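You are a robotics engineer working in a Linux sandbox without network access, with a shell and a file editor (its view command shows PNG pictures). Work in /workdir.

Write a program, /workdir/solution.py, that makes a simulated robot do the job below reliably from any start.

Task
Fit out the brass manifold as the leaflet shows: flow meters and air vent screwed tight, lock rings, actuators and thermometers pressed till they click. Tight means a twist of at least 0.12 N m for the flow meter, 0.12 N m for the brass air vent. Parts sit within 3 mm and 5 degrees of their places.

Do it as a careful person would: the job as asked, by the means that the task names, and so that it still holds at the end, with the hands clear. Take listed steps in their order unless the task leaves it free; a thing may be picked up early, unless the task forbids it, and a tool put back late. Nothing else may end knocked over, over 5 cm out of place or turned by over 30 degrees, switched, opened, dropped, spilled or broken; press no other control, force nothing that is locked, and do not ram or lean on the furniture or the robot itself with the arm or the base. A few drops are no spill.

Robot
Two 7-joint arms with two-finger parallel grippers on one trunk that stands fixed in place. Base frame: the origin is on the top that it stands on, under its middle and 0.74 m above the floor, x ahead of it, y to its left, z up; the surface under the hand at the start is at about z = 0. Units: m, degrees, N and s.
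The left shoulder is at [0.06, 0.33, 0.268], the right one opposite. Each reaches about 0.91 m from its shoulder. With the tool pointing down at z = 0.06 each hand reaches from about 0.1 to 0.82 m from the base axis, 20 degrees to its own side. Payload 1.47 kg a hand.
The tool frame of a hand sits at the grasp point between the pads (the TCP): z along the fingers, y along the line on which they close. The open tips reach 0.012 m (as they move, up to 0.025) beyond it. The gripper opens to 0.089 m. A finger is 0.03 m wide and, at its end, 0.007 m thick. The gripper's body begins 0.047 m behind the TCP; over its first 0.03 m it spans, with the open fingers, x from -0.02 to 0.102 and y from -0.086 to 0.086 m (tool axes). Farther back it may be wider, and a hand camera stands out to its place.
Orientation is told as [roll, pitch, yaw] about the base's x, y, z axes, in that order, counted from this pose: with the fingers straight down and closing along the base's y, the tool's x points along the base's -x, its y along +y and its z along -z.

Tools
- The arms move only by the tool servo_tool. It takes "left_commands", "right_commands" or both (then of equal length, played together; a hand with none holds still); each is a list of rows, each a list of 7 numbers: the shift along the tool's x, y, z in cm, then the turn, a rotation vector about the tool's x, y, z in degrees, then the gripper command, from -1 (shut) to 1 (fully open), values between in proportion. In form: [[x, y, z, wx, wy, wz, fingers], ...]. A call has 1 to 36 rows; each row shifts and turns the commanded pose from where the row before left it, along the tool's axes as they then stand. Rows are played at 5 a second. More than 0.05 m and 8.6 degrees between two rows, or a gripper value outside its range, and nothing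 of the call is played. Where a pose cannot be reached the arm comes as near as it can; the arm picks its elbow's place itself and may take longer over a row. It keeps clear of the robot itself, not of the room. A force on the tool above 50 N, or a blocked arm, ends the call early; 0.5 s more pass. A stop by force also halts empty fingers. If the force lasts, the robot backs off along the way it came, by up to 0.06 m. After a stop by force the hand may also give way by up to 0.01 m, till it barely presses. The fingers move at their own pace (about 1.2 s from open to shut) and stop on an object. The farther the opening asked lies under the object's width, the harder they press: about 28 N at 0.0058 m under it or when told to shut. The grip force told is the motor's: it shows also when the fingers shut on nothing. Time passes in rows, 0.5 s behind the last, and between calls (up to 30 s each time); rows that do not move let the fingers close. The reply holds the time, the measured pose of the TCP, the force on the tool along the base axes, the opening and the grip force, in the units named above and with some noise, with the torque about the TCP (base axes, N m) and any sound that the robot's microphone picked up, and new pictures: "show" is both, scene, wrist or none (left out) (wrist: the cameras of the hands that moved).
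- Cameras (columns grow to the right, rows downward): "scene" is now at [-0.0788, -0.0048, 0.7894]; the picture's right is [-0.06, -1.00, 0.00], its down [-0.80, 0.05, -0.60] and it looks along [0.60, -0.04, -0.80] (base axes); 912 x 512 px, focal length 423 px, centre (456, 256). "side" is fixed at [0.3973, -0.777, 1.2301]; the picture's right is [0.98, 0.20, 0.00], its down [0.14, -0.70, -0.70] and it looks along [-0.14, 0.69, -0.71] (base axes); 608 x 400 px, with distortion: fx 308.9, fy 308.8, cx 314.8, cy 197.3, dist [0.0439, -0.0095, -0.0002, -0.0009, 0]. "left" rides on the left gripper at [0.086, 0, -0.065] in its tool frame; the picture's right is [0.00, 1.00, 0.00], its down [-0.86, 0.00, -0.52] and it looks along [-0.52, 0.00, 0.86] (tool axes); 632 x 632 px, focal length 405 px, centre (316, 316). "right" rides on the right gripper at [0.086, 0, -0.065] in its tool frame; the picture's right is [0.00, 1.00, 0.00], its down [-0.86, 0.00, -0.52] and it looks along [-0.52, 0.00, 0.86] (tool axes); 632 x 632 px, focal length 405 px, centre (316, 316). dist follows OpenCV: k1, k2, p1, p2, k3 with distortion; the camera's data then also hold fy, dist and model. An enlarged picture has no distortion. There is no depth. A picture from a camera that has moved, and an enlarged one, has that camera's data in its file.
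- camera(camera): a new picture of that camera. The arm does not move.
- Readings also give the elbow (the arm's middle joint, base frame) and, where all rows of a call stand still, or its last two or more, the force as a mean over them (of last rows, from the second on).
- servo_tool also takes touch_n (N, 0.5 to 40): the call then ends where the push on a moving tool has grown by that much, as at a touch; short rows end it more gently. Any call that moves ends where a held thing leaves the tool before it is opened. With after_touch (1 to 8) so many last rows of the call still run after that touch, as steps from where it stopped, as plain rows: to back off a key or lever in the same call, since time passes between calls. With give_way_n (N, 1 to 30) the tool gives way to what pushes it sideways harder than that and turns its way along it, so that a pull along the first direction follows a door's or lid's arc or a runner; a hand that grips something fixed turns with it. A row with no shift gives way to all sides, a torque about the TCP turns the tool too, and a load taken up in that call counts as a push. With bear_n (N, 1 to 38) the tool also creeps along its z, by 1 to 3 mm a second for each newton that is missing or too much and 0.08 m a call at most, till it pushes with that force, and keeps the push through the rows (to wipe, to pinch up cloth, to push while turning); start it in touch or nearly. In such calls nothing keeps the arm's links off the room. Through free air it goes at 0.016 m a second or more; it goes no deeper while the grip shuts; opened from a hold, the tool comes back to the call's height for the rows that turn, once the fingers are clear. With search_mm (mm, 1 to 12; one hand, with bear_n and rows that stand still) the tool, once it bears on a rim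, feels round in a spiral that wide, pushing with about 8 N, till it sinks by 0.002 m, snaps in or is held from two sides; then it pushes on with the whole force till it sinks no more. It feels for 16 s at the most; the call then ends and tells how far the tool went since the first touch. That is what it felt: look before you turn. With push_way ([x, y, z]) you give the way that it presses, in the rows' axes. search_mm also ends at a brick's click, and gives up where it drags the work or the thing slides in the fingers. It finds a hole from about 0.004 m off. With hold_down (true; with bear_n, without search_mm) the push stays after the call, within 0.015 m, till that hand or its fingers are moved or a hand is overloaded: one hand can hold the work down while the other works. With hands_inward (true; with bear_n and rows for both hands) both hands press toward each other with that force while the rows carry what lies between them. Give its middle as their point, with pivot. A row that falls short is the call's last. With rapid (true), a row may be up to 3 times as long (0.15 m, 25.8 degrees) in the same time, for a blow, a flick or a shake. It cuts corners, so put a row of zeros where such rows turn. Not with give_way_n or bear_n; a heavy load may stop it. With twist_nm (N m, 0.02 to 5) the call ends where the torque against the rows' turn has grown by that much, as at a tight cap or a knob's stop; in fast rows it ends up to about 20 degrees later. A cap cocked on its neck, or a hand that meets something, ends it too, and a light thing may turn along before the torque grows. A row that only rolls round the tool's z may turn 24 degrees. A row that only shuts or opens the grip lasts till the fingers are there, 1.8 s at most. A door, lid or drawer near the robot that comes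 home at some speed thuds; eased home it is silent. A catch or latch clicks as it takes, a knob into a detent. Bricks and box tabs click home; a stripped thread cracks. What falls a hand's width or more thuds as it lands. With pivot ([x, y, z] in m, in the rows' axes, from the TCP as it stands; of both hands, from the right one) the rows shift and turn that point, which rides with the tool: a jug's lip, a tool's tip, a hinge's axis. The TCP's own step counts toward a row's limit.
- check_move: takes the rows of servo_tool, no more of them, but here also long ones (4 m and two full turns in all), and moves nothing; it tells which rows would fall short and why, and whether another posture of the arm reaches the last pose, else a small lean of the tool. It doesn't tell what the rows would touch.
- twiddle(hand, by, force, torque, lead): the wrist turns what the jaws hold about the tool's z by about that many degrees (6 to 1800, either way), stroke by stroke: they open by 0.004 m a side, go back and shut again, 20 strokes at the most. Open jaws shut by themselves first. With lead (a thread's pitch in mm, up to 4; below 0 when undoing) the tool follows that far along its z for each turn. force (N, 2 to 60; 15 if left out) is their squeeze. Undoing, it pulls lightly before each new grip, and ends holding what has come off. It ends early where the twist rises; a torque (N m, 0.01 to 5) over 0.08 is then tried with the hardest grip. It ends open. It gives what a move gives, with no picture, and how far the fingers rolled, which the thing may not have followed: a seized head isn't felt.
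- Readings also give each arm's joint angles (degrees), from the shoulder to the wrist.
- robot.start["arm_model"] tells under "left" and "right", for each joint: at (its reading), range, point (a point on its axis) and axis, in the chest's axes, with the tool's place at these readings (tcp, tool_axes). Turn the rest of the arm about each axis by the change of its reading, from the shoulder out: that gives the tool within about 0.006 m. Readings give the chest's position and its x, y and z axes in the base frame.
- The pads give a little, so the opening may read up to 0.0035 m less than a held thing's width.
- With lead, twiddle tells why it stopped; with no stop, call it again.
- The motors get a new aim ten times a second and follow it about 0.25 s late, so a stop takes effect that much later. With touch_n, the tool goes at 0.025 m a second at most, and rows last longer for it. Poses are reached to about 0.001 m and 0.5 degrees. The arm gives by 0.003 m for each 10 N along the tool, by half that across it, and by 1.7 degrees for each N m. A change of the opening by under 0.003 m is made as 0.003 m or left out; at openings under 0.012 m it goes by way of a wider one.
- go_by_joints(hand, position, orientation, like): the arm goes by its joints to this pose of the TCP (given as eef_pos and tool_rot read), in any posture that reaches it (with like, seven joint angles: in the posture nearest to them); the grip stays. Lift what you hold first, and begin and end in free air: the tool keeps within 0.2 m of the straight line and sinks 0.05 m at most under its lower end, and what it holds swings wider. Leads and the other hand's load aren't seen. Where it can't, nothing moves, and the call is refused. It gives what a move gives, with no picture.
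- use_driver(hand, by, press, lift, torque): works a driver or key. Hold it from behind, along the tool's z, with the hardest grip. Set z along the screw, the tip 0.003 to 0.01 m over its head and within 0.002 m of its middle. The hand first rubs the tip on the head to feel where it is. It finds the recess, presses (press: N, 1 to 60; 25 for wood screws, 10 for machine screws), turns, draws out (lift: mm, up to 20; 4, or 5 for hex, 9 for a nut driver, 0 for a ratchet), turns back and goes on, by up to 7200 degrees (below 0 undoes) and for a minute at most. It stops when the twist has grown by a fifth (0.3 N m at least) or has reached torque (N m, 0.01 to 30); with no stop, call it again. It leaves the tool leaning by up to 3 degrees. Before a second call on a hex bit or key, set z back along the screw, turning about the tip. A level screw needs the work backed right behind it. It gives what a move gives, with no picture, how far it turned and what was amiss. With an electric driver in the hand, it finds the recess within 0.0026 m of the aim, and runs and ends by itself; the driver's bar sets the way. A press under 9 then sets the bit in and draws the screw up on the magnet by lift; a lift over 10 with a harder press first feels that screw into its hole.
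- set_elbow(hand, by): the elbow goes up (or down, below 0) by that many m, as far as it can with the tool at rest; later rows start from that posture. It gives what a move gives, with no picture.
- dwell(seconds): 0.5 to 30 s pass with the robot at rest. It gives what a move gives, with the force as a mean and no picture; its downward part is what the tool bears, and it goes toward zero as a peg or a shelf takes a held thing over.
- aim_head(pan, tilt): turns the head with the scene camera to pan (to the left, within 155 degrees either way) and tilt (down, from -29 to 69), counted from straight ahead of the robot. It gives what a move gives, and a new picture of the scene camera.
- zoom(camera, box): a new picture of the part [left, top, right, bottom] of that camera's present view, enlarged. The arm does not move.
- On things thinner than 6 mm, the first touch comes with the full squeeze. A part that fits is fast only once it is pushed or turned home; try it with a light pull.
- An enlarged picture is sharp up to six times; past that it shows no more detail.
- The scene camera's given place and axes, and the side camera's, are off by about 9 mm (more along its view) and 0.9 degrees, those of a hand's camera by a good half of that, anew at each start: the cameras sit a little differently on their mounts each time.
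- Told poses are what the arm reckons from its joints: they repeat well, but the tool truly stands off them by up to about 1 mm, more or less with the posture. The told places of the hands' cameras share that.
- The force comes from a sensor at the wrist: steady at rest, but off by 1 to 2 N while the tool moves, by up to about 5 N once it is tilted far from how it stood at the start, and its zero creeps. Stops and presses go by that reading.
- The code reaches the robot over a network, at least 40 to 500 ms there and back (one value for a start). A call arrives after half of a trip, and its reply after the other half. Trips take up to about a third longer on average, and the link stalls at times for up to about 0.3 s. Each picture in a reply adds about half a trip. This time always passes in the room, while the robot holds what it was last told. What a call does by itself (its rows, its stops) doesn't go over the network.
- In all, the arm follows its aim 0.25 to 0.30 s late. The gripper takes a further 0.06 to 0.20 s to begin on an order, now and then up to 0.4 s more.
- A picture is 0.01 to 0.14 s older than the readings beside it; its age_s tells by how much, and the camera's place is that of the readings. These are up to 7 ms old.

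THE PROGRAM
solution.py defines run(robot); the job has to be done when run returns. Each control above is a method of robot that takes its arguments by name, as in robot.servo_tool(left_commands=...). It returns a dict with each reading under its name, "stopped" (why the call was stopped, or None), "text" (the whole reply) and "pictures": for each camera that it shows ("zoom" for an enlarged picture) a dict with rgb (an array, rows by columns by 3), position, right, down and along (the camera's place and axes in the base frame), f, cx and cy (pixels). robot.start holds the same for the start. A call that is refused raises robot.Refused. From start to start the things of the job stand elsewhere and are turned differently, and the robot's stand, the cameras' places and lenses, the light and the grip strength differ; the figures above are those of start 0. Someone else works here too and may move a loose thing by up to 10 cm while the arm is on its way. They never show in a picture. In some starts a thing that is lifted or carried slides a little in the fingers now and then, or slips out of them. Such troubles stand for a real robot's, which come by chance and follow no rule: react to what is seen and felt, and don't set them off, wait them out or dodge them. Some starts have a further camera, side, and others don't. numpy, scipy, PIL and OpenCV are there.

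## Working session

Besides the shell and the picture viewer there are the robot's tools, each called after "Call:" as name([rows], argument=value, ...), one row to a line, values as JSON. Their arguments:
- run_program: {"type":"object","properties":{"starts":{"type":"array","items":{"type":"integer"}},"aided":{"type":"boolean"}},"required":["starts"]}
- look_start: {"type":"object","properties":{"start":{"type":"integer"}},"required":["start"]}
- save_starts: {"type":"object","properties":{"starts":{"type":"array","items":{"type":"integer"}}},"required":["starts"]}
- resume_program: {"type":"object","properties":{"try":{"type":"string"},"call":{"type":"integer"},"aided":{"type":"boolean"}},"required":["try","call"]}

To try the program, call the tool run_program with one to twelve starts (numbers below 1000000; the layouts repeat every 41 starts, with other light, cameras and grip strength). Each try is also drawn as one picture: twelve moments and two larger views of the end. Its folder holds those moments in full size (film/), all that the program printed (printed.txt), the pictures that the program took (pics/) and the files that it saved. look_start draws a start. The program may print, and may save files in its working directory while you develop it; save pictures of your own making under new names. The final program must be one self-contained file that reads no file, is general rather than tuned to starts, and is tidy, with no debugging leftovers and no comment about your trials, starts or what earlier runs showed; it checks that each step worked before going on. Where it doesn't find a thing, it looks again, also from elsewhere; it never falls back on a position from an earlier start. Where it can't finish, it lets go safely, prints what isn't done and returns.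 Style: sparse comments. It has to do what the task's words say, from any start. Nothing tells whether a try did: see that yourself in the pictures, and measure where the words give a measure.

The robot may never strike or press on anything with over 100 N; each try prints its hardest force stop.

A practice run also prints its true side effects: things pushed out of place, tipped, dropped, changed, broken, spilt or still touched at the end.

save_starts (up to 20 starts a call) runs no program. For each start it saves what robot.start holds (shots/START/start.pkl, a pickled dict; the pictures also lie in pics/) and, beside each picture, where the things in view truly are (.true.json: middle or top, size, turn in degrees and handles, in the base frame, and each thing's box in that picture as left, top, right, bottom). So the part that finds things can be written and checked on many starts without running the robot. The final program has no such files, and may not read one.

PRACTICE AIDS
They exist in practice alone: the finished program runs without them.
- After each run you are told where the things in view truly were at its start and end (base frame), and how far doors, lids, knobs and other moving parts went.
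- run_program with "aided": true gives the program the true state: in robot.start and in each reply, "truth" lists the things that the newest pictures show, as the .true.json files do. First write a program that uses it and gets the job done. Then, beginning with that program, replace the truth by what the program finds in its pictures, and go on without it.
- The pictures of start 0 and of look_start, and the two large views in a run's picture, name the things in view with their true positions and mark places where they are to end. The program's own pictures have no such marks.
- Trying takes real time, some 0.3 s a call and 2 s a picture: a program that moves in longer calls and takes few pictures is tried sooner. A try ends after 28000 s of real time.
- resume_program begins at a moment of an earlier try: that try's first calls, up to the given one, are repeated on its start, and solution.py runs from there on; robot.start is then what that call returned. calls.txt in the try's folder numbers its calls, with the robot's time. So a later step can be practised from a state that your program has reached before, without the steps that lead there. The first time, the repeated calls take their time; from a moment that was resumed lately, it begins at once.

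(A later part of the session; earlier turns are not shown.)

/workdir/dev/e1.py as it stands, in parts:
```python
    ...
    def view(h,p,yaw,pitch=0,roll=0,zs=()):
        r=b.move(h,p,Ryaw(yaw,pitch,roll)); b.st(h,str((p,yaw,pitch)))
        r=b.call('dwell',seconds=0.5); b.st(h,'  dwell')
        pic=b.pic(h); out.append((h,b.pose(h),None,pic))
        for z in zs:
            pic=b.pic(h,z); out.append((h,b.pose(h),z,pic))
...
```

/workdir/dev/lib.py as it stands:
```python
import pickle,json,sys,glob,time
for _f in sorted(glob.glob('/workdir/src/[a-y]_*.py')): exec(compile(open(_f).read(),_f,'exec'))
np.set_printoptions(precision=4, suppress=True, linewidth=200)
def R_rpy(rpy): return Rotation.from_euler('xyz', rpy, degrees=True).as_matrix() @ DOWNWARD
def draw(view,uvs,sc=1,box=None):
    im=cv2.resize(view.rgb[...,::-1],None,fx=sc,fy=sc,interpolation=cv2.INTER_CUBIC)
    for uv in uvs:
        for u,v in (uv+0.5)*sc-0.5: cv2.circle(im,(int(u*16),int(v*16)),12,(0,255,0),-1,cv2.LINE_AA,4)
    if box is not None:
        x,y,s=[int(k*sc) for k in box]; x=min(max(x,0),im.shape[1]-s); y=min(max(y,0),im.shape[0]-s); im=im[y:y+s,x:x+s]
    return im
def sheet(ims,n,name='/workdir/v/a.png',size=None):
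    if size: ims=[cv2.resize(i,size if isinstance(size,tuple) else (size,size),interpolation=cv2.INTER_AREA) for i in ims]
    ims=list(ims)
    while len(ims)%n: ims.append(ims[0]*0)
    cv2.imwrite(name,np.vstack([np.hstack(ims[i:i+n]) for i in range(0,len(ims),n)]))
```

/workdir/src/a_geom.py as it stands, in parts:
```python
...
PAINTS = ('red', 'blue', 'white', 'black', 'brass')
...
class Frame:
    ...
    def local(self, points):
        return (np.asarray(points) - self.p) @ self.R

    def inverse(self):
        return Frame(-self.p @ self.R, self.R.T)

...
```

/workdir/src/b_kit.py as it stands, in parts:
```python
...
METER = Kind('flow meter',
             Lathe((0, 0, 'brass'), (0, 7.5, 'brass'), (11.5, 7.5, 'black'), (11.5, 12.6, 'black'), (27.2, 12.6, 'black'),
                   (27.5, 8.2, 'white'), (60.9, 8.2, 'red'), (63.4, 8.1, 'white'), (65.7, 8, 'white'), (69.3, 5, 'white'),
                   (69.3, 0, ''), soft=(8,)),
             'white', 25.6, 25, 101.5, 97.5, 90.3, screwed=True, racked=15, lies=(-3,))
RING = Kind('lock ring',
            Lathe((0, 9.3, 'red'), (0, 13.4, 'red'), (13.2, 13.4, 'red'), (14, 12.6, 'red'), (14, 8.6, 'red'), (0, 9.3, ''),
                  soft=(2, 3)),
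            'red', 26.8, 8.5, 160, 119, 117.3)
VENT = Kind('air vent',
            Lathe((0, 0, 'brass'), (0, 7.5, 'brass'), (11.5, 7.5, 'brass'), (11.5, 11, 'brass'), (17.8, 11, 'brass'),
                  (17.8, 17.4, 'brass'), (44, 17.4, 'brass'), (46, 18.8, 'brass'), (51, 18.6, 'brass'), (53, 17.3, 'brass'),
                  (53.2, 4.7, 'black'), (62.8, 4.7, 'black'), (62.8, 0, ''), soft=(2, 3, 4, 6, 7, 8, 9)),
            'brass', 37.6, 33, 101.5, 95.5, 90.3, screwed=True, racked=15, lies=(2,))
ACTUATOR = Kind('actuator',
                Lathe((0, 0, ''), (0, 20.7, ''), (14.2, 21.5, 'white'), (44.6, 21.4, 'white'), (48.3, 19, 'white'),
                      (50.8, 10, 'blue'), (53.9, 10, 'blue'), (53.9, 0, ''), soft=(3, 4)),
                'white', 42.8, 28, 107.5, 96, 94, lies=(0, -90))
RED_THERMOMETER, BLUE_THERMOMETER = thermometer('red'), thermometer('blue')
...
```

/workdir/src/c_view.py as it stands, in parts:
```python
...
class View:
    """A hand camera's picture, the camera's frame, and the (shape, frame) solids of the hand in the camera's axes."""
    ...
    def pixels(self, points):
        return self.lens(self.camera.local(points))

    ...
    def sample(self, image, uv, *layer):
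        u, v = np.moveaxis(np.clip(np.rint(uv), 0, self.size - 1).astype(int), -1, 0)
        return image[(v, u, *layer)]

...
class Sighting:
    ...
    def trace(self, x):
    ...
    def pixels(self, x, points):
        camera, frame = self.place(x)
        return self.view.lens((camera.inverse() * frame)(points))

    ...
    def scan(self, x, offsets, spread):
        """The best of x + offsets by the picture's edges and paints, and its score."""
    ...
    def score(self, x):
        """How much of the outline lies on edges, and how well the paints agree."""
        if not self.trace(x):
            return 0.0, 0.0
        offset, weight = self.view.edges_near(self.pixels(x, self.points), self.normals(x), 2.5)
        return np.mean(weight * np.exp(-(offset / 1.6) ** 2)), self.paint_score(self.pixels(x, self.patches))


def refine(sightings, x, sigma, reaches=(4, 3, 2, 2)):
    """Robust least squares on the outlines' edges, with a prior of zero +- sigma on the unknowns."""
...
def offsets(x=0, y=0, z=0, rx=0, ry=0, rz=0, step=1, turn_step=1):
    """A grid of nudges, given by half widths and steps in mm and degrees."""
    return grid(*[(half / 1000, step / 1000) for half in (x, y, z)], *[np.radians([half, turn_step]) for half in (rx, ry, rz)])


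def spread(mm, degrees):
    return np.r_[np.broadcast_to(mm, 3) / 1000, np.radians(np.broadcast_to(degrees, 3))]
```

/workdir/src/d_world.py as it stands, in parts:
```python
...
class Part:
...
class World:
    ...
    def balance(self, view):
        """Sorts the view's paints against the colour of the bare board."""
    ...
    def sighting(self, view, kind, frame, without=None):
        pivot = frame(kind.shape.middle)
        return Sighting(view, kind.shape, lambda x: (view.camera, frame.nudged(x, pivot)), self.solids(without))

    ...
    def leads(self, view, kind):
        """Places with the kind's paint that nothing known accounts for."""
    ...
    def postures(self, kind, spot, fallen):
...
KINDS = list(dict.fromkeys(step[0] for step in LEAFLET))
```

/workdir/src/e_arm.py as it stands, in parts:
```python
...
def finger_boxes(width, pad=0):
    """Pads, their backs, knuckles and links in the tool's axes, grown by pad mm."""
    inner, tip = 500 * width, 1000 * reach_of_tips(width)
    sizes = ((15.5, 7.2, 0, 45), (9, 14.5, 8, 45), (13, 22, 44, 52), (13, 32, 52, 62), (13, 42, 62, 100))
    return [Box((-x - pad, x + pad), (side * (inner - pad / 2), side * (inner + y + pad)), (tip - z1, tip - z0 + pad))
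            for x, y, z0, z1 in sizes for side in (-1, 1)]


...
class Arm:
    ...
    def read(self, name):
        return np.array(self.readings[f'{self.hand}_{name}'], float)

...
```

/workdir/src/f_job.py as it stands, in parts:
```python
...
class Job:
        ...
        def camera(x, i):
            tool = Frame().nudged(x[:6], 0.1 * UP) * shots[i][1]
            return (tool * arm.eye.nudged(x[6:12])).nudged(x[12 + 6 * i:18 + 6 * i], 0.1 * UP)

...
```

```bash
cd /workdir && for s in 0 22 32; do echo "--- $s"; grep -n -E "SETBACK|== fit|== plan|== search|== hold|== calib" runs/010_start$s/log.txt | cut -c1-170 | awk '!/search/ || c++<14' | head -70; done
```

```text
--- 0
27:  36.8 == calibrate 1.8s ('left', array([470.1,  -0.4,  -0.1]), [-0.05, -0.08, -0.26], array([ 5. , -1. , -1.3]), array([ 0.1,  0.6, -0.3]))
31:  43.0 == search 1.4s ('flow meter', False, (array([ -5.9, 307.8,  15. ]), array([ 0., -0.,  1.])))
32:  43.0 == search 1.3s ('flow meter', False, (array([-19.4, 312.7,  15. ]), array([ 0., -0.,  1.])))
33:  43.0 == search 1.5s ('flow meter', False, None)
34:  43.0 == search 0.2s ('lock ring', False, None)
35:  43.0 == search 0.1s ('air vent', False, None)
36:  43.0 == search 1.4s ('actuator', False, (array([  3.7, 225.3,  12. ]), array([0., 0., 1.])))
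37:  43.0 == search 1.4s ('actuator', False, (array([-76.2, 225.2,  12. ]), array([0., 0., 1.])))
38:  43.0 == search 1.4s ('actuator', False, (array([ 83.7, 225.4,  12. ]), array([ 0., -0.,  1.])))
39:  43.0 == search 0.3s ('red thermometer', False, (array([ 69. , 315.5,  20. ]), array([-0., -0.,  1.])))
40:  43.0 == search 0.1s ('blue thermometer', False, None)
58:  77.4 == calibrate 1.9s ('right', array([469.5,   1.1,  -0.3]), [0.05, -0.04, -0.24], array([ 4.5, -0.3, -4.2]), array([-0.9,  0.5, -0.2]))
62:  82.0 == search 1.3s ('flow meter', False, (array([ -28.2, -229.8,   15. ]), array([-0.,  0.,  1.])))
63:  82.0 == search 0.3s ('lock ring', False, (array([ -48.4, -305. ,   12. ]), array([-0., -0.,  1.])))
64:  82.0 == search 0.3s ('lock ring', False, (array([  16.9, -305. ,   12. ]), array([ 0., -0.,  1.])))
65:  82.0 == search 0.1s ('lock ring', False, (array([  82., -305.,   12.]), array([0., 0., 1.])))
68:  82.0 == fit ['flow meter', array([-55. ,  50. ,  97.5])]
69:  82.0 == plan 0.0s ('right', 'lean 0', array([ 0. ,  0. , 43.9]), np.float64(0.0396), 'yaw 30')
91: 105.8 == hold foot [-0.1 -0.3  0.3] turn [ 0.1  0.3 -0. ]
107: 189.7 == fit ['flow meter', array([-55. ,   0. ,  97.5])]
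117: 198.4 == plan 0.3s ('left', 'lean 0', array([ 0. ,  0. , 49.9]), np.float64(0.0396), 'yaw 0')
127: 225.6 SETBACK the flow meter is no longer where it was
128: 225.6 == fit ['flow meter', array([-55. ,   0. ,  97.5])]
138: 231.3 == plan 0.3s ('left', 'lean 0', array([ 0. ,  0. , 49.9]), np.float64(0.0396), 'yaw -0')
146: 256.7 SETBACK the flow meter is no longer where it was
147: 256.7 == fit ['flow meter', array([-55. ,   0. ,  97.5])]
164: 283.6 == plan 0.3s ('left', 'lean 0', array([ 0. ,  0. , 49.9]), np.float64(0.0396), 'yaw 0')
172: 308.5 SETBACK the flow meter is no longer where it was
173: 308.5 == fit ['flow meter', array([-55. ,   0. ,  97.5])]
183: 314.2 == plan 0.3s ('left', 'lean 0', array([ 0. ,  0. , 49.9]), np.float64(0.0396), 'yaw 0')
191: 338.9 SETBACK the flow meter is no longer where it was
192: 338.9 == fit ['flow meter', array([-55. ,   0. ,  97.5])]
201: 344.8 == plan 0.4s ('left', 'lean 0', array([ 0. ,  0. , 49.9]), np.float64(0.0396), 'yaw -80')
209: 354.6 SETBACK the flow meter is no longer where it was
210: 354.6 == fit ['flow meter', array([-55. ,   0. ,  97.5])]
219: 363.2 == plan 0.4s ('left', 'lean 0', array([ 0. ,  0. , 49.9]), np.float64(0.0396), 'yaw -80')
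227: 373.1 SETBACK the flow meter is no longer where it was
228: 373.1 == fit ['flow meter', array([-55. , -50. ,  97.5])]
237: 381.4 == plan 0.4s ('left', 'lean 0', array([ 0. ,  0. , 49.9]), np.float64(0.0396), 'yaw -90')
245: 391.5 SETBACK the flow meter is no longer where it was
246: 391.5 == fit ['flow meter', array([-55. , -50. ,  97.5])]
256: 400.3 == plan 0.3s ('left', 'lean 0', array([ 0. ,  0. , 49.9]), np.float64(0.0396), 'yaw 10')
264: 425.3 SETBACK the flow meter is no longer where it was
265: 425.3 == fit ['flow meter', array([-55. , -50. ,  97.5])]
274: 431.4 == plan 0.4s ('left', 'lean 0', array([ 0. ,  0. , 49.9]), np.float64(0.0396), 'yaw -80')
282: 441.2 SETBACK the flow meter is no longer where it was
283: 441.2 == fit ['flow meter', array([-55. , -50. ,  97.5])]
292: 449.6 == plan 0.4s ('left', 'lean 0', array([ 0. ,  0. , 49.9]), np.float64(0.0396), 'yaw -90')
300: 459.7 SETBACK the flow meter is no longer where it was
301: 459.7 == fit ['flow meter', array([-55. , -50. ,  97.5])]
310: 468.5 == plan 0.4s ('left', 'lean 0', array([ 0. ,  0. , 49.9]), np.float64(0.0396), 'yaw -80')
318: 478.2 SETBACK the flow meter is no longer where it was
319: 478.2 == fit ['flow meter', array([-55. , -50. ,  97.5])]
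328: 486.6 == plan 0.4s ('left', 'lean 0', array([ 0. ,  0. , 49.9]), np.float64(0.0396), 'yaw -80')
336: 496.4 SETBACK the flow meter is no longer where it was
337: 496.4 == fit ['lock ring', array([-55.,  50., 119.])]
338: 496.4 == plan 0.1s ('right', 'lean 0', array([ 0. ,  0. , 27.3]), np.float64(0.0408), 'yaw -0')
367: 534.2 == hold foot [-0.1 -0.3  0.1] turn [ 0.  -0.7 -0. ]
391: 562.4 SETBACK the lock ring did not click
394: 564.6 == fit ['lock ring', array([-55.,  50., 119.])]
395: 564.6 == plan 0.2s ('right', 'lean 0', array([ 0. ,  0. , 27.3]), np.float64(0.0408), 'yaw 0')
418: 592.3 == hold foot [-0.5 -0.3 -0.1] turn [ 0.  -0.9  0. ]
446: 622.7 SETBACK the lock ring did not enter its seat
449: 625.0 == fit ['lock ring', array([-55.,  50., 119.])]
454: 627.5 == hold foot [ 0.  -0.1 -0.1] turn [-0.  -0.1 -0. ]
484: 659.9 SETBACK the lock ring did not enter its seat
487: 662.1 == fit ['lock ring', array([-55.,  50., 119.])]
492: 664.2 == hold foot [ 0. -0.  0.] turn [-0.  -0.1 -0. ]
521: 696.1 SETBACK the lock ring did not enter its seat
524: 698.3 == fit ['lock ring', array([-55.,  50., 119.])]
--- 22
27:  46.5 == calibrate 1.8s ('left', array([670.3,   0.4,   0.7]), [-0.02, -0.05, -0.11], array([-2.2,  2.9, 10. ]), array([ 0.4, -0.5,  0.2]))
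31:  53.6 == search 1.6s ('flow meter', False, (array([ -5. , 309.1,  15. ]), array([ 0., -0.,  1.])))
32:  53.6 == search 1.5s ('flow meter', False, None)
33:  53.6 == search 0.2s ('lock ring', False, None)
34:  53.6 == search 0.2s ('air vent', False, None)
35:  53.6 == search 1.5s ('actuator', False, (array([  4. , 225.2,  12. ]), array([0., 0., 1.])))
36:  53.6 == search 1.4s ('actuator', False, (array([-75.9, 225. ,  12. ]), array([0., 0., 1.])))
37:  53.6 == search 1.4s ('actuator', False, (array([ 84.1, 225.3,  12. ]), array([ 0., -0.,  1.])))
38:  53.6 == search 0.2s ('red thermometer', False, (array([ 69.2, 315.3,  20. ]), array([-0., -0.,  1.])))
39:  53.6 == search 0.2s ('blue thermometer', False, None)
57:  91.1 == calibrate 1.9s ('right', array([670.8,   0.6,   0.2]), [-0.17, -0.17, 0.47], array([-1.6,  1.2,  3.4]), array([ 0.3, -0.1, -0. ]))
61:  96.6 == search 1.1s ('flow meter', False, (array([ -31.9, -230.1,   15. ]), array([-0., -0.,  1.])))
62:  96.6 == search 1.0s ('flow meter', False, (array([  27.9, -230.3,   15. ]), array([ 0., -0.,  1.])))
63:  96.6 == search 0.3s ('lock ring', False, (array([ -52. , -305.2,   12. ]), array([-0., -0.,  1.])))
64:  96.6 == search 0.2s ('lock ring', False, (array([  12.9, -305.1,   12. ]), array([ 0., -0.,  1.])))
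65:  96.6 == search 0.1s ('lock ring', False, (array([  77.9, -305.2,   12. ]), array([-0.,  0.,  1.])))
68:  96.6 == fit ['flow meter', array([-55. ,  50. ,  97.5])]
69:  96.6 == plan 0.0s ('right', 'lean 0', array([ 0. ,  0. , 43.9]), np.float64(0.0396), 'yaw -0')
90: 126.2 == hold foot [0.2 0.4 0.3] turn [-0.1  0.6  0. ]
107: 225.3 == fit ['flow meter', array([-55. ,   0. ,  97.5])]
108: 225.3 == plan 0.3s ('left', 'lean 0', array([ 0. ,  0. , 49.9]), np.float64(0.0396), 'yaw -0')
116: 237.3 SETBACK the flow meter is no longer where it was
117: 237.3 == fit ['flow meter', array([-55. ,   0. ,  97.5])]
118: 237.3 == plan 0.1s ('right', 'lean 0', array([ 0. ,  0. , 43.9]), np.float64(0.0396), 'yaw 20')
146: 275.9 == hold foot [-0.2  0.4  0.2] turn [-0.3  0.6  0. ]
165: 364.8 == fit ['flow meter', array([-55. , -50. ,  97.5])]
166: 364.8 == plan 0.1s ('right', 'lean 12', array([ 3.9,  0. , 43.5]), np.float64(0.0396), 'yaw 10')
199: 402.6 == hold foot [-0.2  0.3  0.2] turn [-0.   0.2 -0. ]
227: 506.7 == fit ['lock ring', array([-55.,  50., 119.])]
228: 506.7 == plan 2.9s ('right', 'lean 12', array([ 4.5,  0. , 29.8]), np.float64(0.0408), 'yaw 0')
261: 547.4 == hold foot [-0.3  0.3  0.3] turn [-0.  -0.5 -0. ]
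296: 592.3 == fit ['lock ring', array([-55.,   0., 119.])]
297: 592.3 == plan 0.1s ('right', 'lean 0', array([ 0. ,  0. , 27.3]), np.float64(0.0408), 'yaw 0')
310: 609.8 SETBACK the lock ring is no longer where it was
313: 614.0 == fit ['lock ring', array([-55.,   0., 119.])]
314: 614.0 == plan 0.2s ('right', 'lean 0', array([ 0. ,  0. , 27.3]), np.float64(0.0408), 'yaw 50')
336: 642.0 == hold foot [-1.   0.3  0.6] turn [-0.  -0.3 -0. ]
366: 681.6 == fit ['lock ring', array([-55., -50., 119.])]
367: 681.6 == plan 0.1s ('right', 'lean 0', array([ 0. ,  0. , 27.3]), np.float64(0.0408), 'yaw 0')
392: 713.4 == hold foot [-0.3  0.3  0.1] turn [-0.  -0.4 -0. ]
417: 750.2 SETBACK the lock ring did not click
420: 753.3 == fit ['lock ring', array([-55., -50., 119.])]
461: 826.9 SETBACK there is no lock ring that a hand can take
462: 826.9 == fit ['lock ring', array([-55., -50., 119.])]
498: 900.8 SETBACK there is no lock ring that a hand can take
499: 900.8 == fit ['lock ring', array([-55., -50., 119.])]
535: 971.7 SETBACK there is no lock ring that a hand can take
536: 971.7 == fit ['lock ring', array([-55., -50., 119.])]
572:1043.5 SETBACK there is no lock ring that a hand can take
573:1043.5 == fit ['lock ring', array([-55., -50., 119.])]
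609:1113.7 SETBACK there is no lock ring that a hand can take
610:1113.7 == fit ['air vent', array([-55. , 116. ,  95.5])]
611:1113.7 == plan 0.1s ('right', 'lean 12', array([ 3.8,  0. , 50.7]), np.float64(0.0516), 'yaw 10')
634:1152.4 == hold foot [ 0.3  0.2 -1.1] turn [ 0.2 -1.1  0. ]
662:1267.0 == fit ['actuator', array([ 55., -50.,  96.])]
663:1267.0 == plan 0.3s ('left', 'lean 24', array([ 7.2,  0. , 44.1]), np.float64(0.056799999999999996), 'yaw -40')
685:1301.2 == hold foot [ 0.1 -0.1 -0.1] turn [-0.   0.3 -0. ]
716:1344.7 == fit ['actuator', array([55.,  0., 96.])]
717:1344.7 == plan 0.3s ('left', 'lean 24', array([ 7.2,  0. , 44.1]), np.float64(0.056799999999999996), 'yaw 10')
739:1377.8 == hold foot [-0.1 -0.1  0.1] turn [-0.  0. -0.]
770:1420.8 == fit ['actuator', array([55., 50., 96.])]
771:1420.8 == plan 0.1s ('left', 'lean 12', array([ 3.7,  0. , 45.2]), np.float64(0.056799999999999996), 'yaw -10')
793:1453.4 == hold foot [-0.1 -0.2  0.2] turn [-0.   0.1 -0. ]
821:1488.8 == fit ['red thermometer', array([ -55., -116.,  104.])]
827:1496.7 == plan 0.2s ('left', 'lean 12', array([ 3.7,  0. , 43.4]), np.float64(0.054799999999999995), 'yaw 0')
846:1524.9 == hold foot [-0.1 -0.2  0.1] turn [-0.  -0.1 -0. ]
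873:1560.9 == fit ['blue thermometer', array([  55., -116.,  104.])]
887:1581.0 == plan 0.7s ('left', 'lean 24', array([ 8.5,  0. , 45. ]), np.float64(0.054799999999999995), 'yaw -40')
906:1610.0 == hold foot [ 0.3 -0.2  0.2] turn [-0.   0.1 -0. ]
--- 32
31:  45.8 == calibrate 1.9s ('right', array([473.5, 261.3,  -0.2]), [-0.07, -0.01, 45.15], array([ 2.5,  2.4, -1.6]), array([-0. , -0. , -0.3]))
35:  52.5 == search 1.6s ('flow meter', False, (array([ -3.2, 309. ,  15. ]), array([ 0., -0.,  1.])))
36:  52.5 == search 1.6s ('flow meter', False, (array([-20.4, 309. ,  15. ]), array([ 0., -0.,  1.])))
37:  52.5 == search 1.5s ('flow meter', False, None)
38:  52.5 == search 0.2s ('lock ring', False, None)
39:  52.5 == search 0.2s ('air vent', False, None)
40:  52.5 == search 1.5s ('actuator', False, (array([  5.8, 224.5,  12. ]), array([0., 0., 1.])))
41:  52.5 == search 1.5s ('actuator', False, (array([-74.2, 224.5,  12. ]), array([0., 0., 1.])))
42:  52.5 == search 1.5s ('actuator', False, (array([ 86. , 224.5,  12. ]), array([-0.,  0.,  1.])))
43:  52.5 == search 0.2s ('red thermometer', False, (array([ 71. , 314.7,  20.1]), array([-0., -0.,  1.])))
44:  52.5 == search 0.1s ('blue thermometer', False, None)
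62:  89.7 == calibrate 1.9s ('left', array([473.8, 261.3,  -0.3]), [-0.06, -0.03, 44.84], array([ 5.7,  6.2, -4. ]), array([-0.2, -0.1, -0.2]))
66:  94.1 == search 1.2s ('flow meter', False, (array([ -29.2, -229.9,   15. ]), array([-0.,  0.,  1.])))
67:  94.1 == search 0.3s ('lock ring', False, (array([  15.8, -304.8,   12. ]), array([ 0., -0.,  1.])))
68:  94.1 == search 0.2s ('lock ring', False, (array([ -49.3, -304.8,   12. ]), array([0., 0., 1.])))
69:  94.1 == search 0.1s ('lock ring', False, (array([  80.8, -304.9,   12. ]), array([-0.,  0.,  1.])))
72:  94.1 == fit ['flow meter', array([-55. ,  50. ,  97.5])]
73:  94.1 == plan 0.0s ('left', 'lean 0', array([ 0. ,  0. , 43.9]), np.float64(0.0396), 'yaw -60')
96: 117.7 == hold foot [-0.3 -0.   0.5] turn [ 0.   0.5 -0. ]
116: 212.7 == fit ['flow meter', array([-55. ,   0. ,  97.5])]
126: 225.9 == plan 11.7s None
127: 225.9 == plan 0.4s ('left', 'lean 0', array([ 0. ,  0. , 49.9]), np.float64(0.0396), 'yaw -30')
136: 253.2 SETBACK the flow meter is no longer where it was
137: 253.2 == fit ['flow meter', array([-55. ,   0. ,  97.5])]
146: 264.0 == plan 11.5s None
147: 264.0 == plan 0.4s ('left', 'lean 0', array([ 0. ,  0. , 49.9]), np.float64(0.0396), 'yaw -30')
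155: 288.7 SETBACK the flow meter is no longer where it was
156: 288.7 == fit ['flow meter', array([-55. ,   0. ,  97.5])]
165: 299.5 == plan 10.8s None
166: 299.5 == plan 0.4s ('left', 'lean 0', array([ 0. ,  0. , 49.9]), np.float64(0.0396), 'yaw -30')
174: 323.4 SETBACK the flow meter is no longer where it was
175: 323.4 == fit ['flow meter', array([-55. ,   0. ,  97.5])]
184: 335.9 == plan 11.2s None
185: 335.9 == plan 0.4s ('left', 'lean 0', array([ 0. ,  0. , 49.9]), np.float64(0.0396), 'yaw -30')
193: 359.8 SETBACK the flow meter is no longer where it was
194: 359.8 == fit ['flow meter', array([-55. ,   0. ,  97.5])]
203: 370.8 == plan 11.2s None
204: 370.8 == plan 0.4s ('left', 'lean 0', array([ 0. ,  0. , 49.9]), np.float64(0.0396), 'yaw -30')
212: 394.9 SETBACK the flow meter is no longer where it was
213: 394.9 == fit ['flow meter', array([-55. ,   0. ,  97.5])]
222: 405.6 == plan 11.2s None
223: 405.6 == plan 0.4s ('left', 'lean 0', array([ 0. ,  0. , 49.9]), np.float64(0.0396), 'yaw -30')
231: 429.7 SETBACK the flow meter is no longer where it was
232: 429.7 == fit ['flow meter', array([-55. , -50. ,  97.5])]
242: 440.7 == plan 9.9s None
243: 440.7 SETBACK there is no flow meter that a hand can take
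244: 440.7 == fit ['flow meter', array([-55. , -50. ,  97.5])]
245: 440.7 == plan 10.1s None
246: 440.7 SETBACK there is no flow meter that a hand can take
247: 440.7 == fit ['flow meter', array([-55. , -50. ,  97.5])]
248: 440.7 == plan 10.2s None
249: 440.7 SETBACK there is no flow meter that a hand can take
250: 440.7 == fit ['flow meter', array([-55. , -50. ,  97.5])]
251: 440.7 == plan 9.9s None
252: 440.7 SETBACK there is no flow meter that a hand can take
253: 440.7 == fit ['flow meter', array([-55. , -50. ,  97.5])]
254: 440.7 == plan 10.2s None
255: 440.7 SETBACK there is no flow meter that a hand can take
256: 440.7 == fit ['flow meter', array([-55. , -50. ,  97.5])]
257: 440.7 == plan 10.2s None
258: 440.7 SETBACK there is no flow meter that a hand can take
259: 440.7 == fit ['lock ring', array([-55.,  50., 119.])]
260: 440.7 == plan 0.1s ('left', 'lean 0', array([ 0. ,  0. , 27.3]), np.float64(0.0408), 'yaw -70')
287: 504.8 == hold foot [-0.4 -0.   0.5] turn [ 0.  -0.6 -0. ]
317: 531.8 == fit ['lock ring', array([-55.,   0., 119.])]
318: 531.8 == plan 0.2s ('left', 'lean 12', array([ 4.5,  0. , 29.8]), np.float64(0.0408), 'yaw -70')
346: 566.2 == hold foot [-0.1 -0.1 -0.1] turn [ 0.  -0.6  0. ]
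375: 591.5 == fit ['lock ring', array([-55., -50., 119.])]
376: 591.5 == plan 0.1s ('left', 'lean 12', array([ 4.5,  0. , 29.8]), np.float64(0.0408), 'yaw -70')
400: 620.0 == hold foot [-0.4 -0.1  0.3] turn [ 0.  -0.6  0. ]
```

View /workdir/runs/010_start0/film.png

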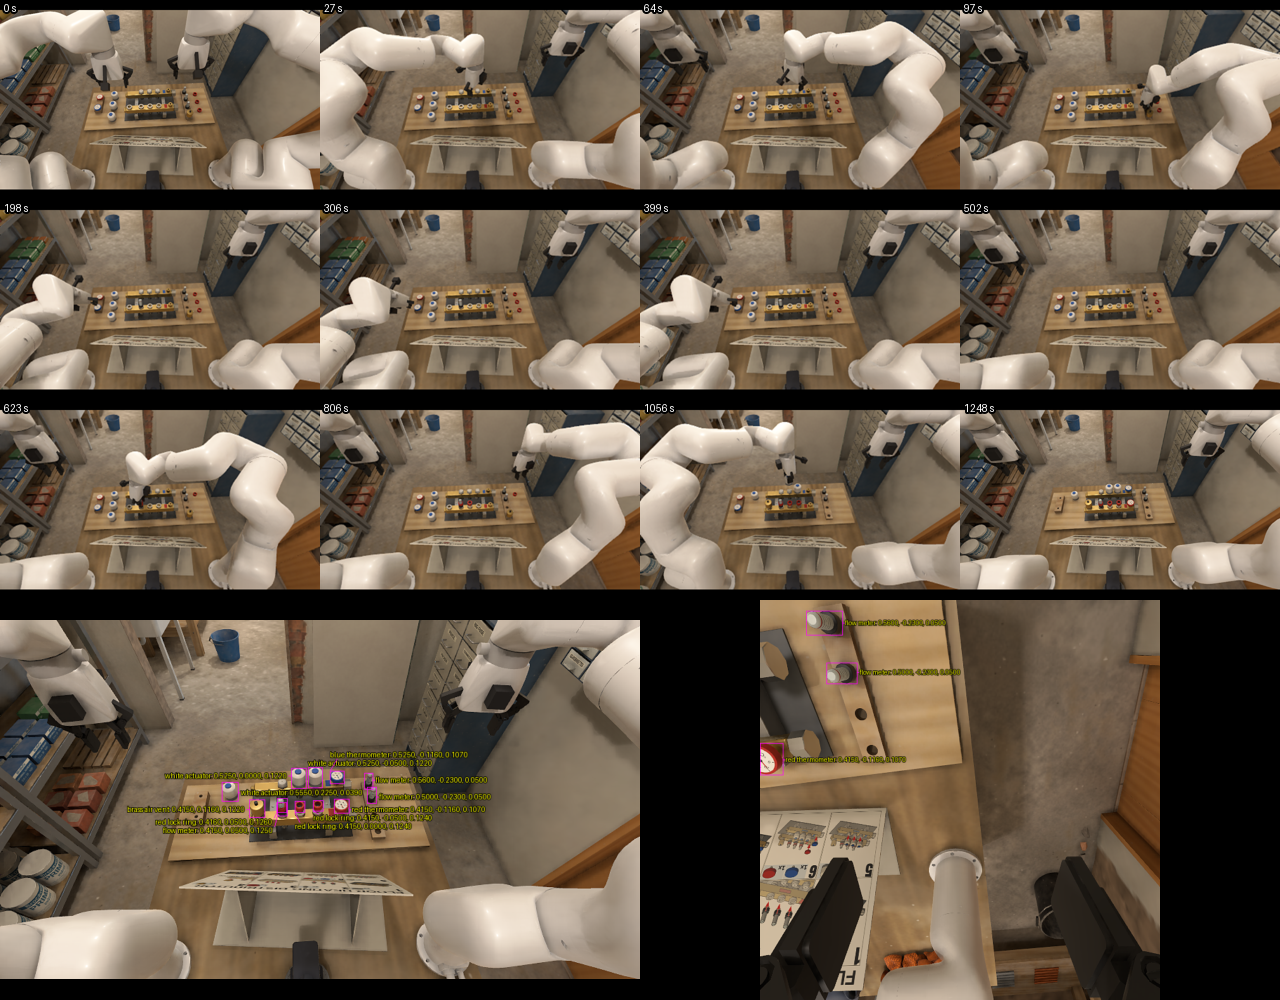

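```bash
cd /workdir && cat > dev/rec.py <<'E'
exec(open('/workdir/dev/lib.py').read())
BYNAME={k.name:k for k in KINDS}
TRUE={'flow meter':METER,'red lock ring':RING,'brass air vent':VENT,'white actuator':ACTUATOR,'red thermometer':RED_THERMOMETER,'blue thermometer':BLUE_THERMOMETER}
def load(run): return pickle.load(open(f'/workdir/runs/{run}/rec.pkl','rb'))
def mkview(r):
    kit,eye,told=Frame(*r['kit']),Frame(*r['eye']),Frame(*r['told'])
    hand=[(b,eye.inverse()) for b in finger_boxes(r['width'],1)]
    if r['held']: hand.append((BYNAME[r['held'][0]].shape,eye.inverse()*Frame(*r['held'][1])))
    return View(dict(rgb=cv2.imdecode(r['png'],1)[...,::-1].copy(),f=r['f'],cx=316,cy=316),kit.inverse()*told*eye,hand)
def mkworld(r):
    w=World(); w.wood=r['wood']
    for n,s,f in r['parts']:
        p=Part(BYNAME[n],Frame(*f)); p.state=s; w.parts.append(p)
    return w
E
cat > /tmp/a.py <<'E'
exec(open('/workdir/dev/rec.py').read())
R=load('010_start0')
print(len(R)); print(R[5]['truth'][0]); print([t['name'] for t in R[5]['truth']])
ims=[]
for i in (5,10,11,12,13,14):
    v=mkview(R[i]); w=mkworld(R[i]); w.balance(v); print(i,R[i]['who'],w.wood)
    ims.append(v.rgb[...,::-1])
sheet(ims,3,size=560)
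E
python3 /tmp/a.py
```

```text
88
{'name': 'red lock ring', 'centre': [0.55, -0.305, 0.019], 'size': [0.027, 0.027, 0.014], 'yaw': 90.0, 'tilt': 0, 'foot_top_z': [0.012, 0.026]}
['red lock ring', 'flow meter', 'flow meter', 'white actuator', 'red lock ring', 'red lock ring', 'brass air vent', 'flow meter', 'white actuator', 'red thermometer', 'white actuator', 'blue thermometer', 'brass manifold', 'manifold kit board', 'manifold leaflet']
5 ['g', 'prepare', 'survey'] [ 4.9613  0.229  -0.3401]
10 ['g', 'prepare', 'survey'] [ 4.8138  0.1783 -0.3179]
11 ['g', 'pick', 'aim_at'] [ 4.8202  0.1825 -0.3125]
12 ['g', 'pick', 'aim_at'] [ 4.7462  0.1848 -0.3096]
13 ['g', 'pick', 'aim_at'] [ 4.5707  0.18   -0.2965]
14 ['g', 'insert', 'bring'] [ 4.7517  0.1812 -0.3056]
```

View /workdir/v/a.png

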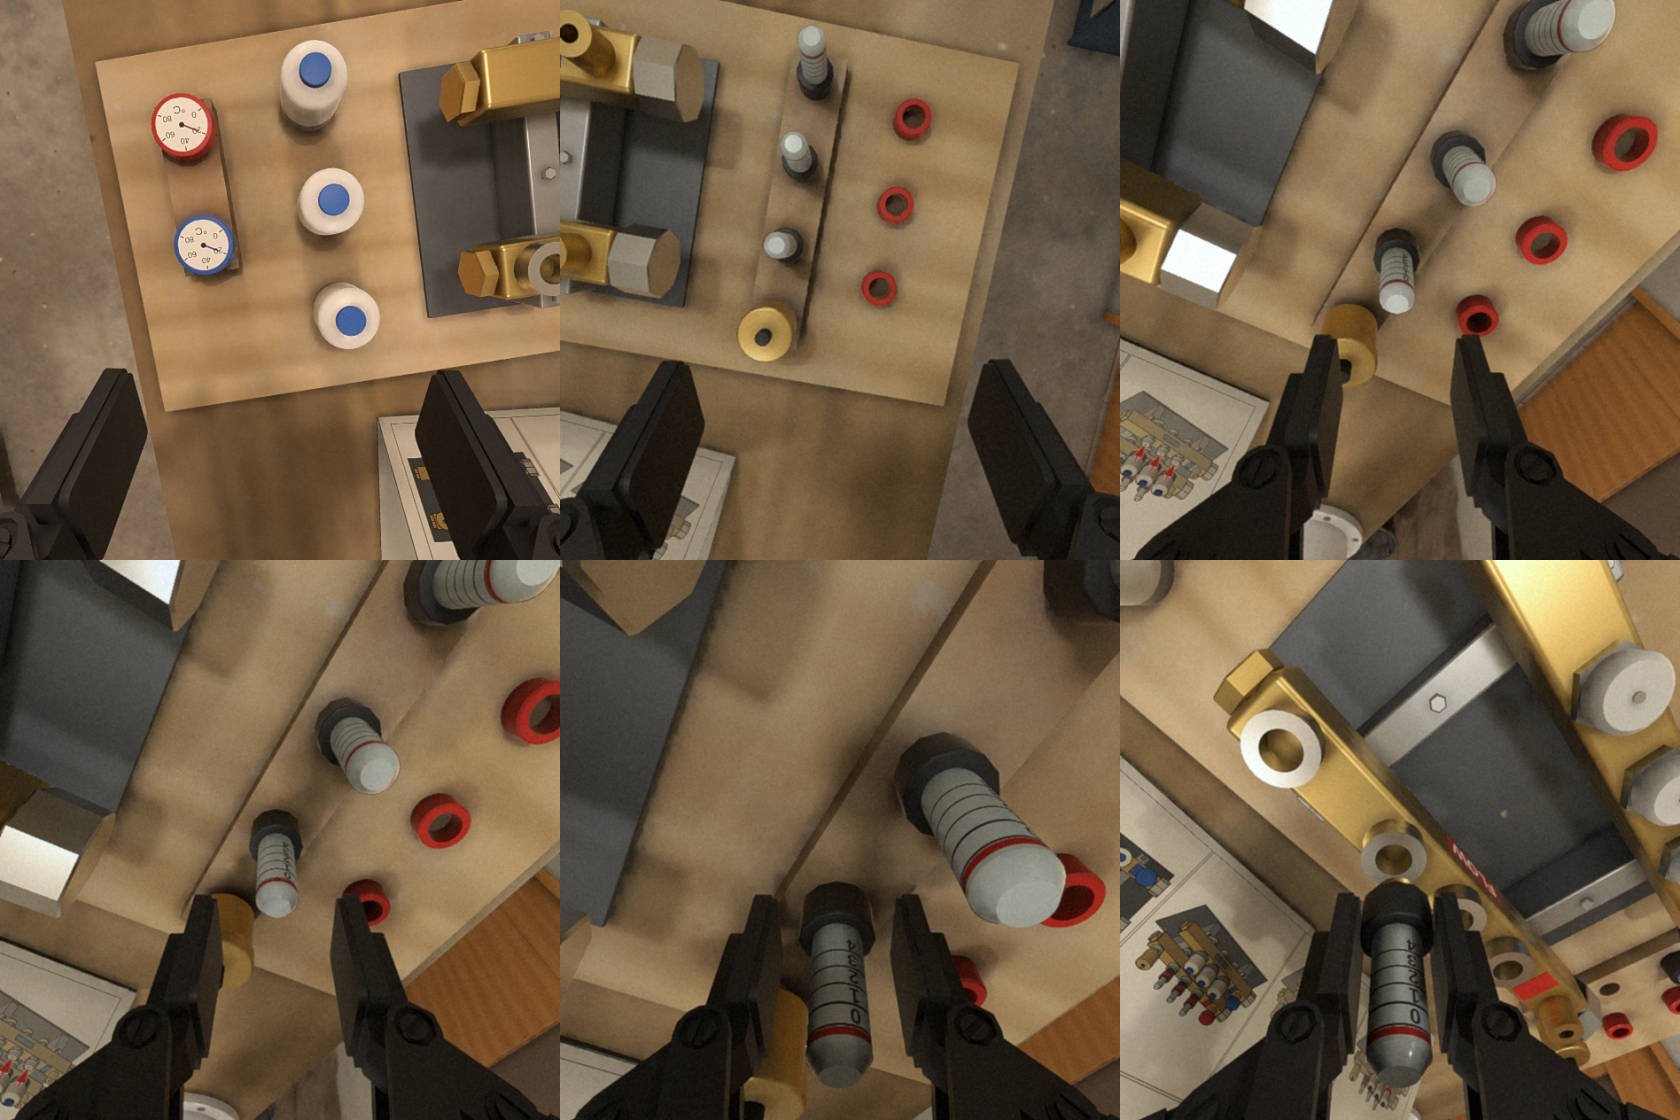

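```bash
cd /workdir && cat > dev/v2.py <<'E'
exec(open('/workdir/dev/rec.py').read())
def kit_true(r):
    T=[t for t in r['truth'] if t['name']=='manifold kit board']
    return T and T[0]
def true_parts(r,K):
    out=[]
    for t in r['truth']:
        if t['name'] in TRUE and t['tilt']<4:
            k=TRUE[t['name']]; c=K.local(np.array(t['centre']))
            out.append((k,Frame([c[0],c[1],t['foot_top_z'][0]])))
    return out
def per_paint(s,x):
    if not len(s.paints): return {}
    v=s.view.sample(s.view.paints,s.pixels(x,s.patches),s.paints)
    return {PAINTS[p]:(round(float(v[s.paints==p].mean()),2),int((s.paints==p).sum())) for p in np.unique(s.paints)}
if __name__=='__main__':
  out=[]
  for run in sys.argv[1:]:
    R=load(run); seen=set()
    for i,r in enumerate(R):
        if i<5: continue
        key=(r['hand'],)+tuple(np.round(r['told'][0]/0.01))
        if key in seen: continue
        seen.add(key)
        v=mkview(r); K=Frame(*r['kit']); w=World(); w.wood=r['wood']
        TP=true_parts(r,K)
        held=r['held'] and Frame(*r['kit']).inverse()*Frame(*r['told'])*Frame(*r['held'][1])
        for k,f in TP:
            if held and np.linalg.norm(held.p-f.p)<0.01: continue
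            w.parts.append(Part(k,f))
        w.balance(v)
        for p in w.parts:
            s=w.sighting(v,p.kind,p.frame,p)
            if not s.trace(np.zeros(6)) or s.share<0.3: continue
            x=s.scan(np.zeros(6),offsets(3,3,step=1),2)[0]
            x=refine([s],x,spread((20,20,0.3),0.5)); e,pt=s.score(x)
            out.append(dict(run=run,i=i,true=True,kind=p.kind.name,e=e,pt=pt,pp=per_paint(s,x),share=s.share,n=len(s.points),d=v.camera.local(p.middle)[2],x=x[:3],p=p.frame.p))
        if r['who'][-1]=='survey' or i%5==0:
          w0=World(); w0.wood=w.wood
          for kind in KINDS:
            w0.parts=[p for p in w.parts if p.kind is kind]
            for fallen in (False,True):
                tries=[]
                for spot in w0.leads(v,kind)[:12]:
                    for frame in w0.postures(kind,spot,fallen)[::2 if fallen else 1]:
                        s=w0.sighting(v,kind,frame); tries.append((*s.scan(np.zeros(6),offsets(20,20,step=2.5),3),s))
                for x,_,s in sorted(tries,key=lambda t:-t[1])[:3]:
                    x=s.scan(x,offsets(4,4,rz=9*fallen,step=1,turn_step=3),2)[0]
                    x=refine([s],x,spread((20,20,2),(6,6,15)) if fallen else spread((20,20,0.3),0.5)); e,pt=s.score(x)
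                    if s.share>0.4 and e>0:
                        f=s.place(x)[1]
                        out.append(dict(run=run,i=i,true=False,fallen=fallen,kind=kind.name,e=e,pt=pt,pp=per_paint(s,x),share=s.share,n=len(s.points),d=v.camera.local(f.p)[2],p=f.p,axis=f.axis))
    pickle.dump(out,open(f'/tmp/sc_{run}.pkl','wb'))
E
(time python3 dev/v2.py 010_start0) 2>&1 | tail -4 &
(time python3 dev/v2.py 010_start22) 2>&1 | tail -4; wait
```

```text
real	5m22.646s
user	5m16.704s
sys	0m0.340s

real	7m18.122s
user	8m39.421s
sys	0m0.514s
```

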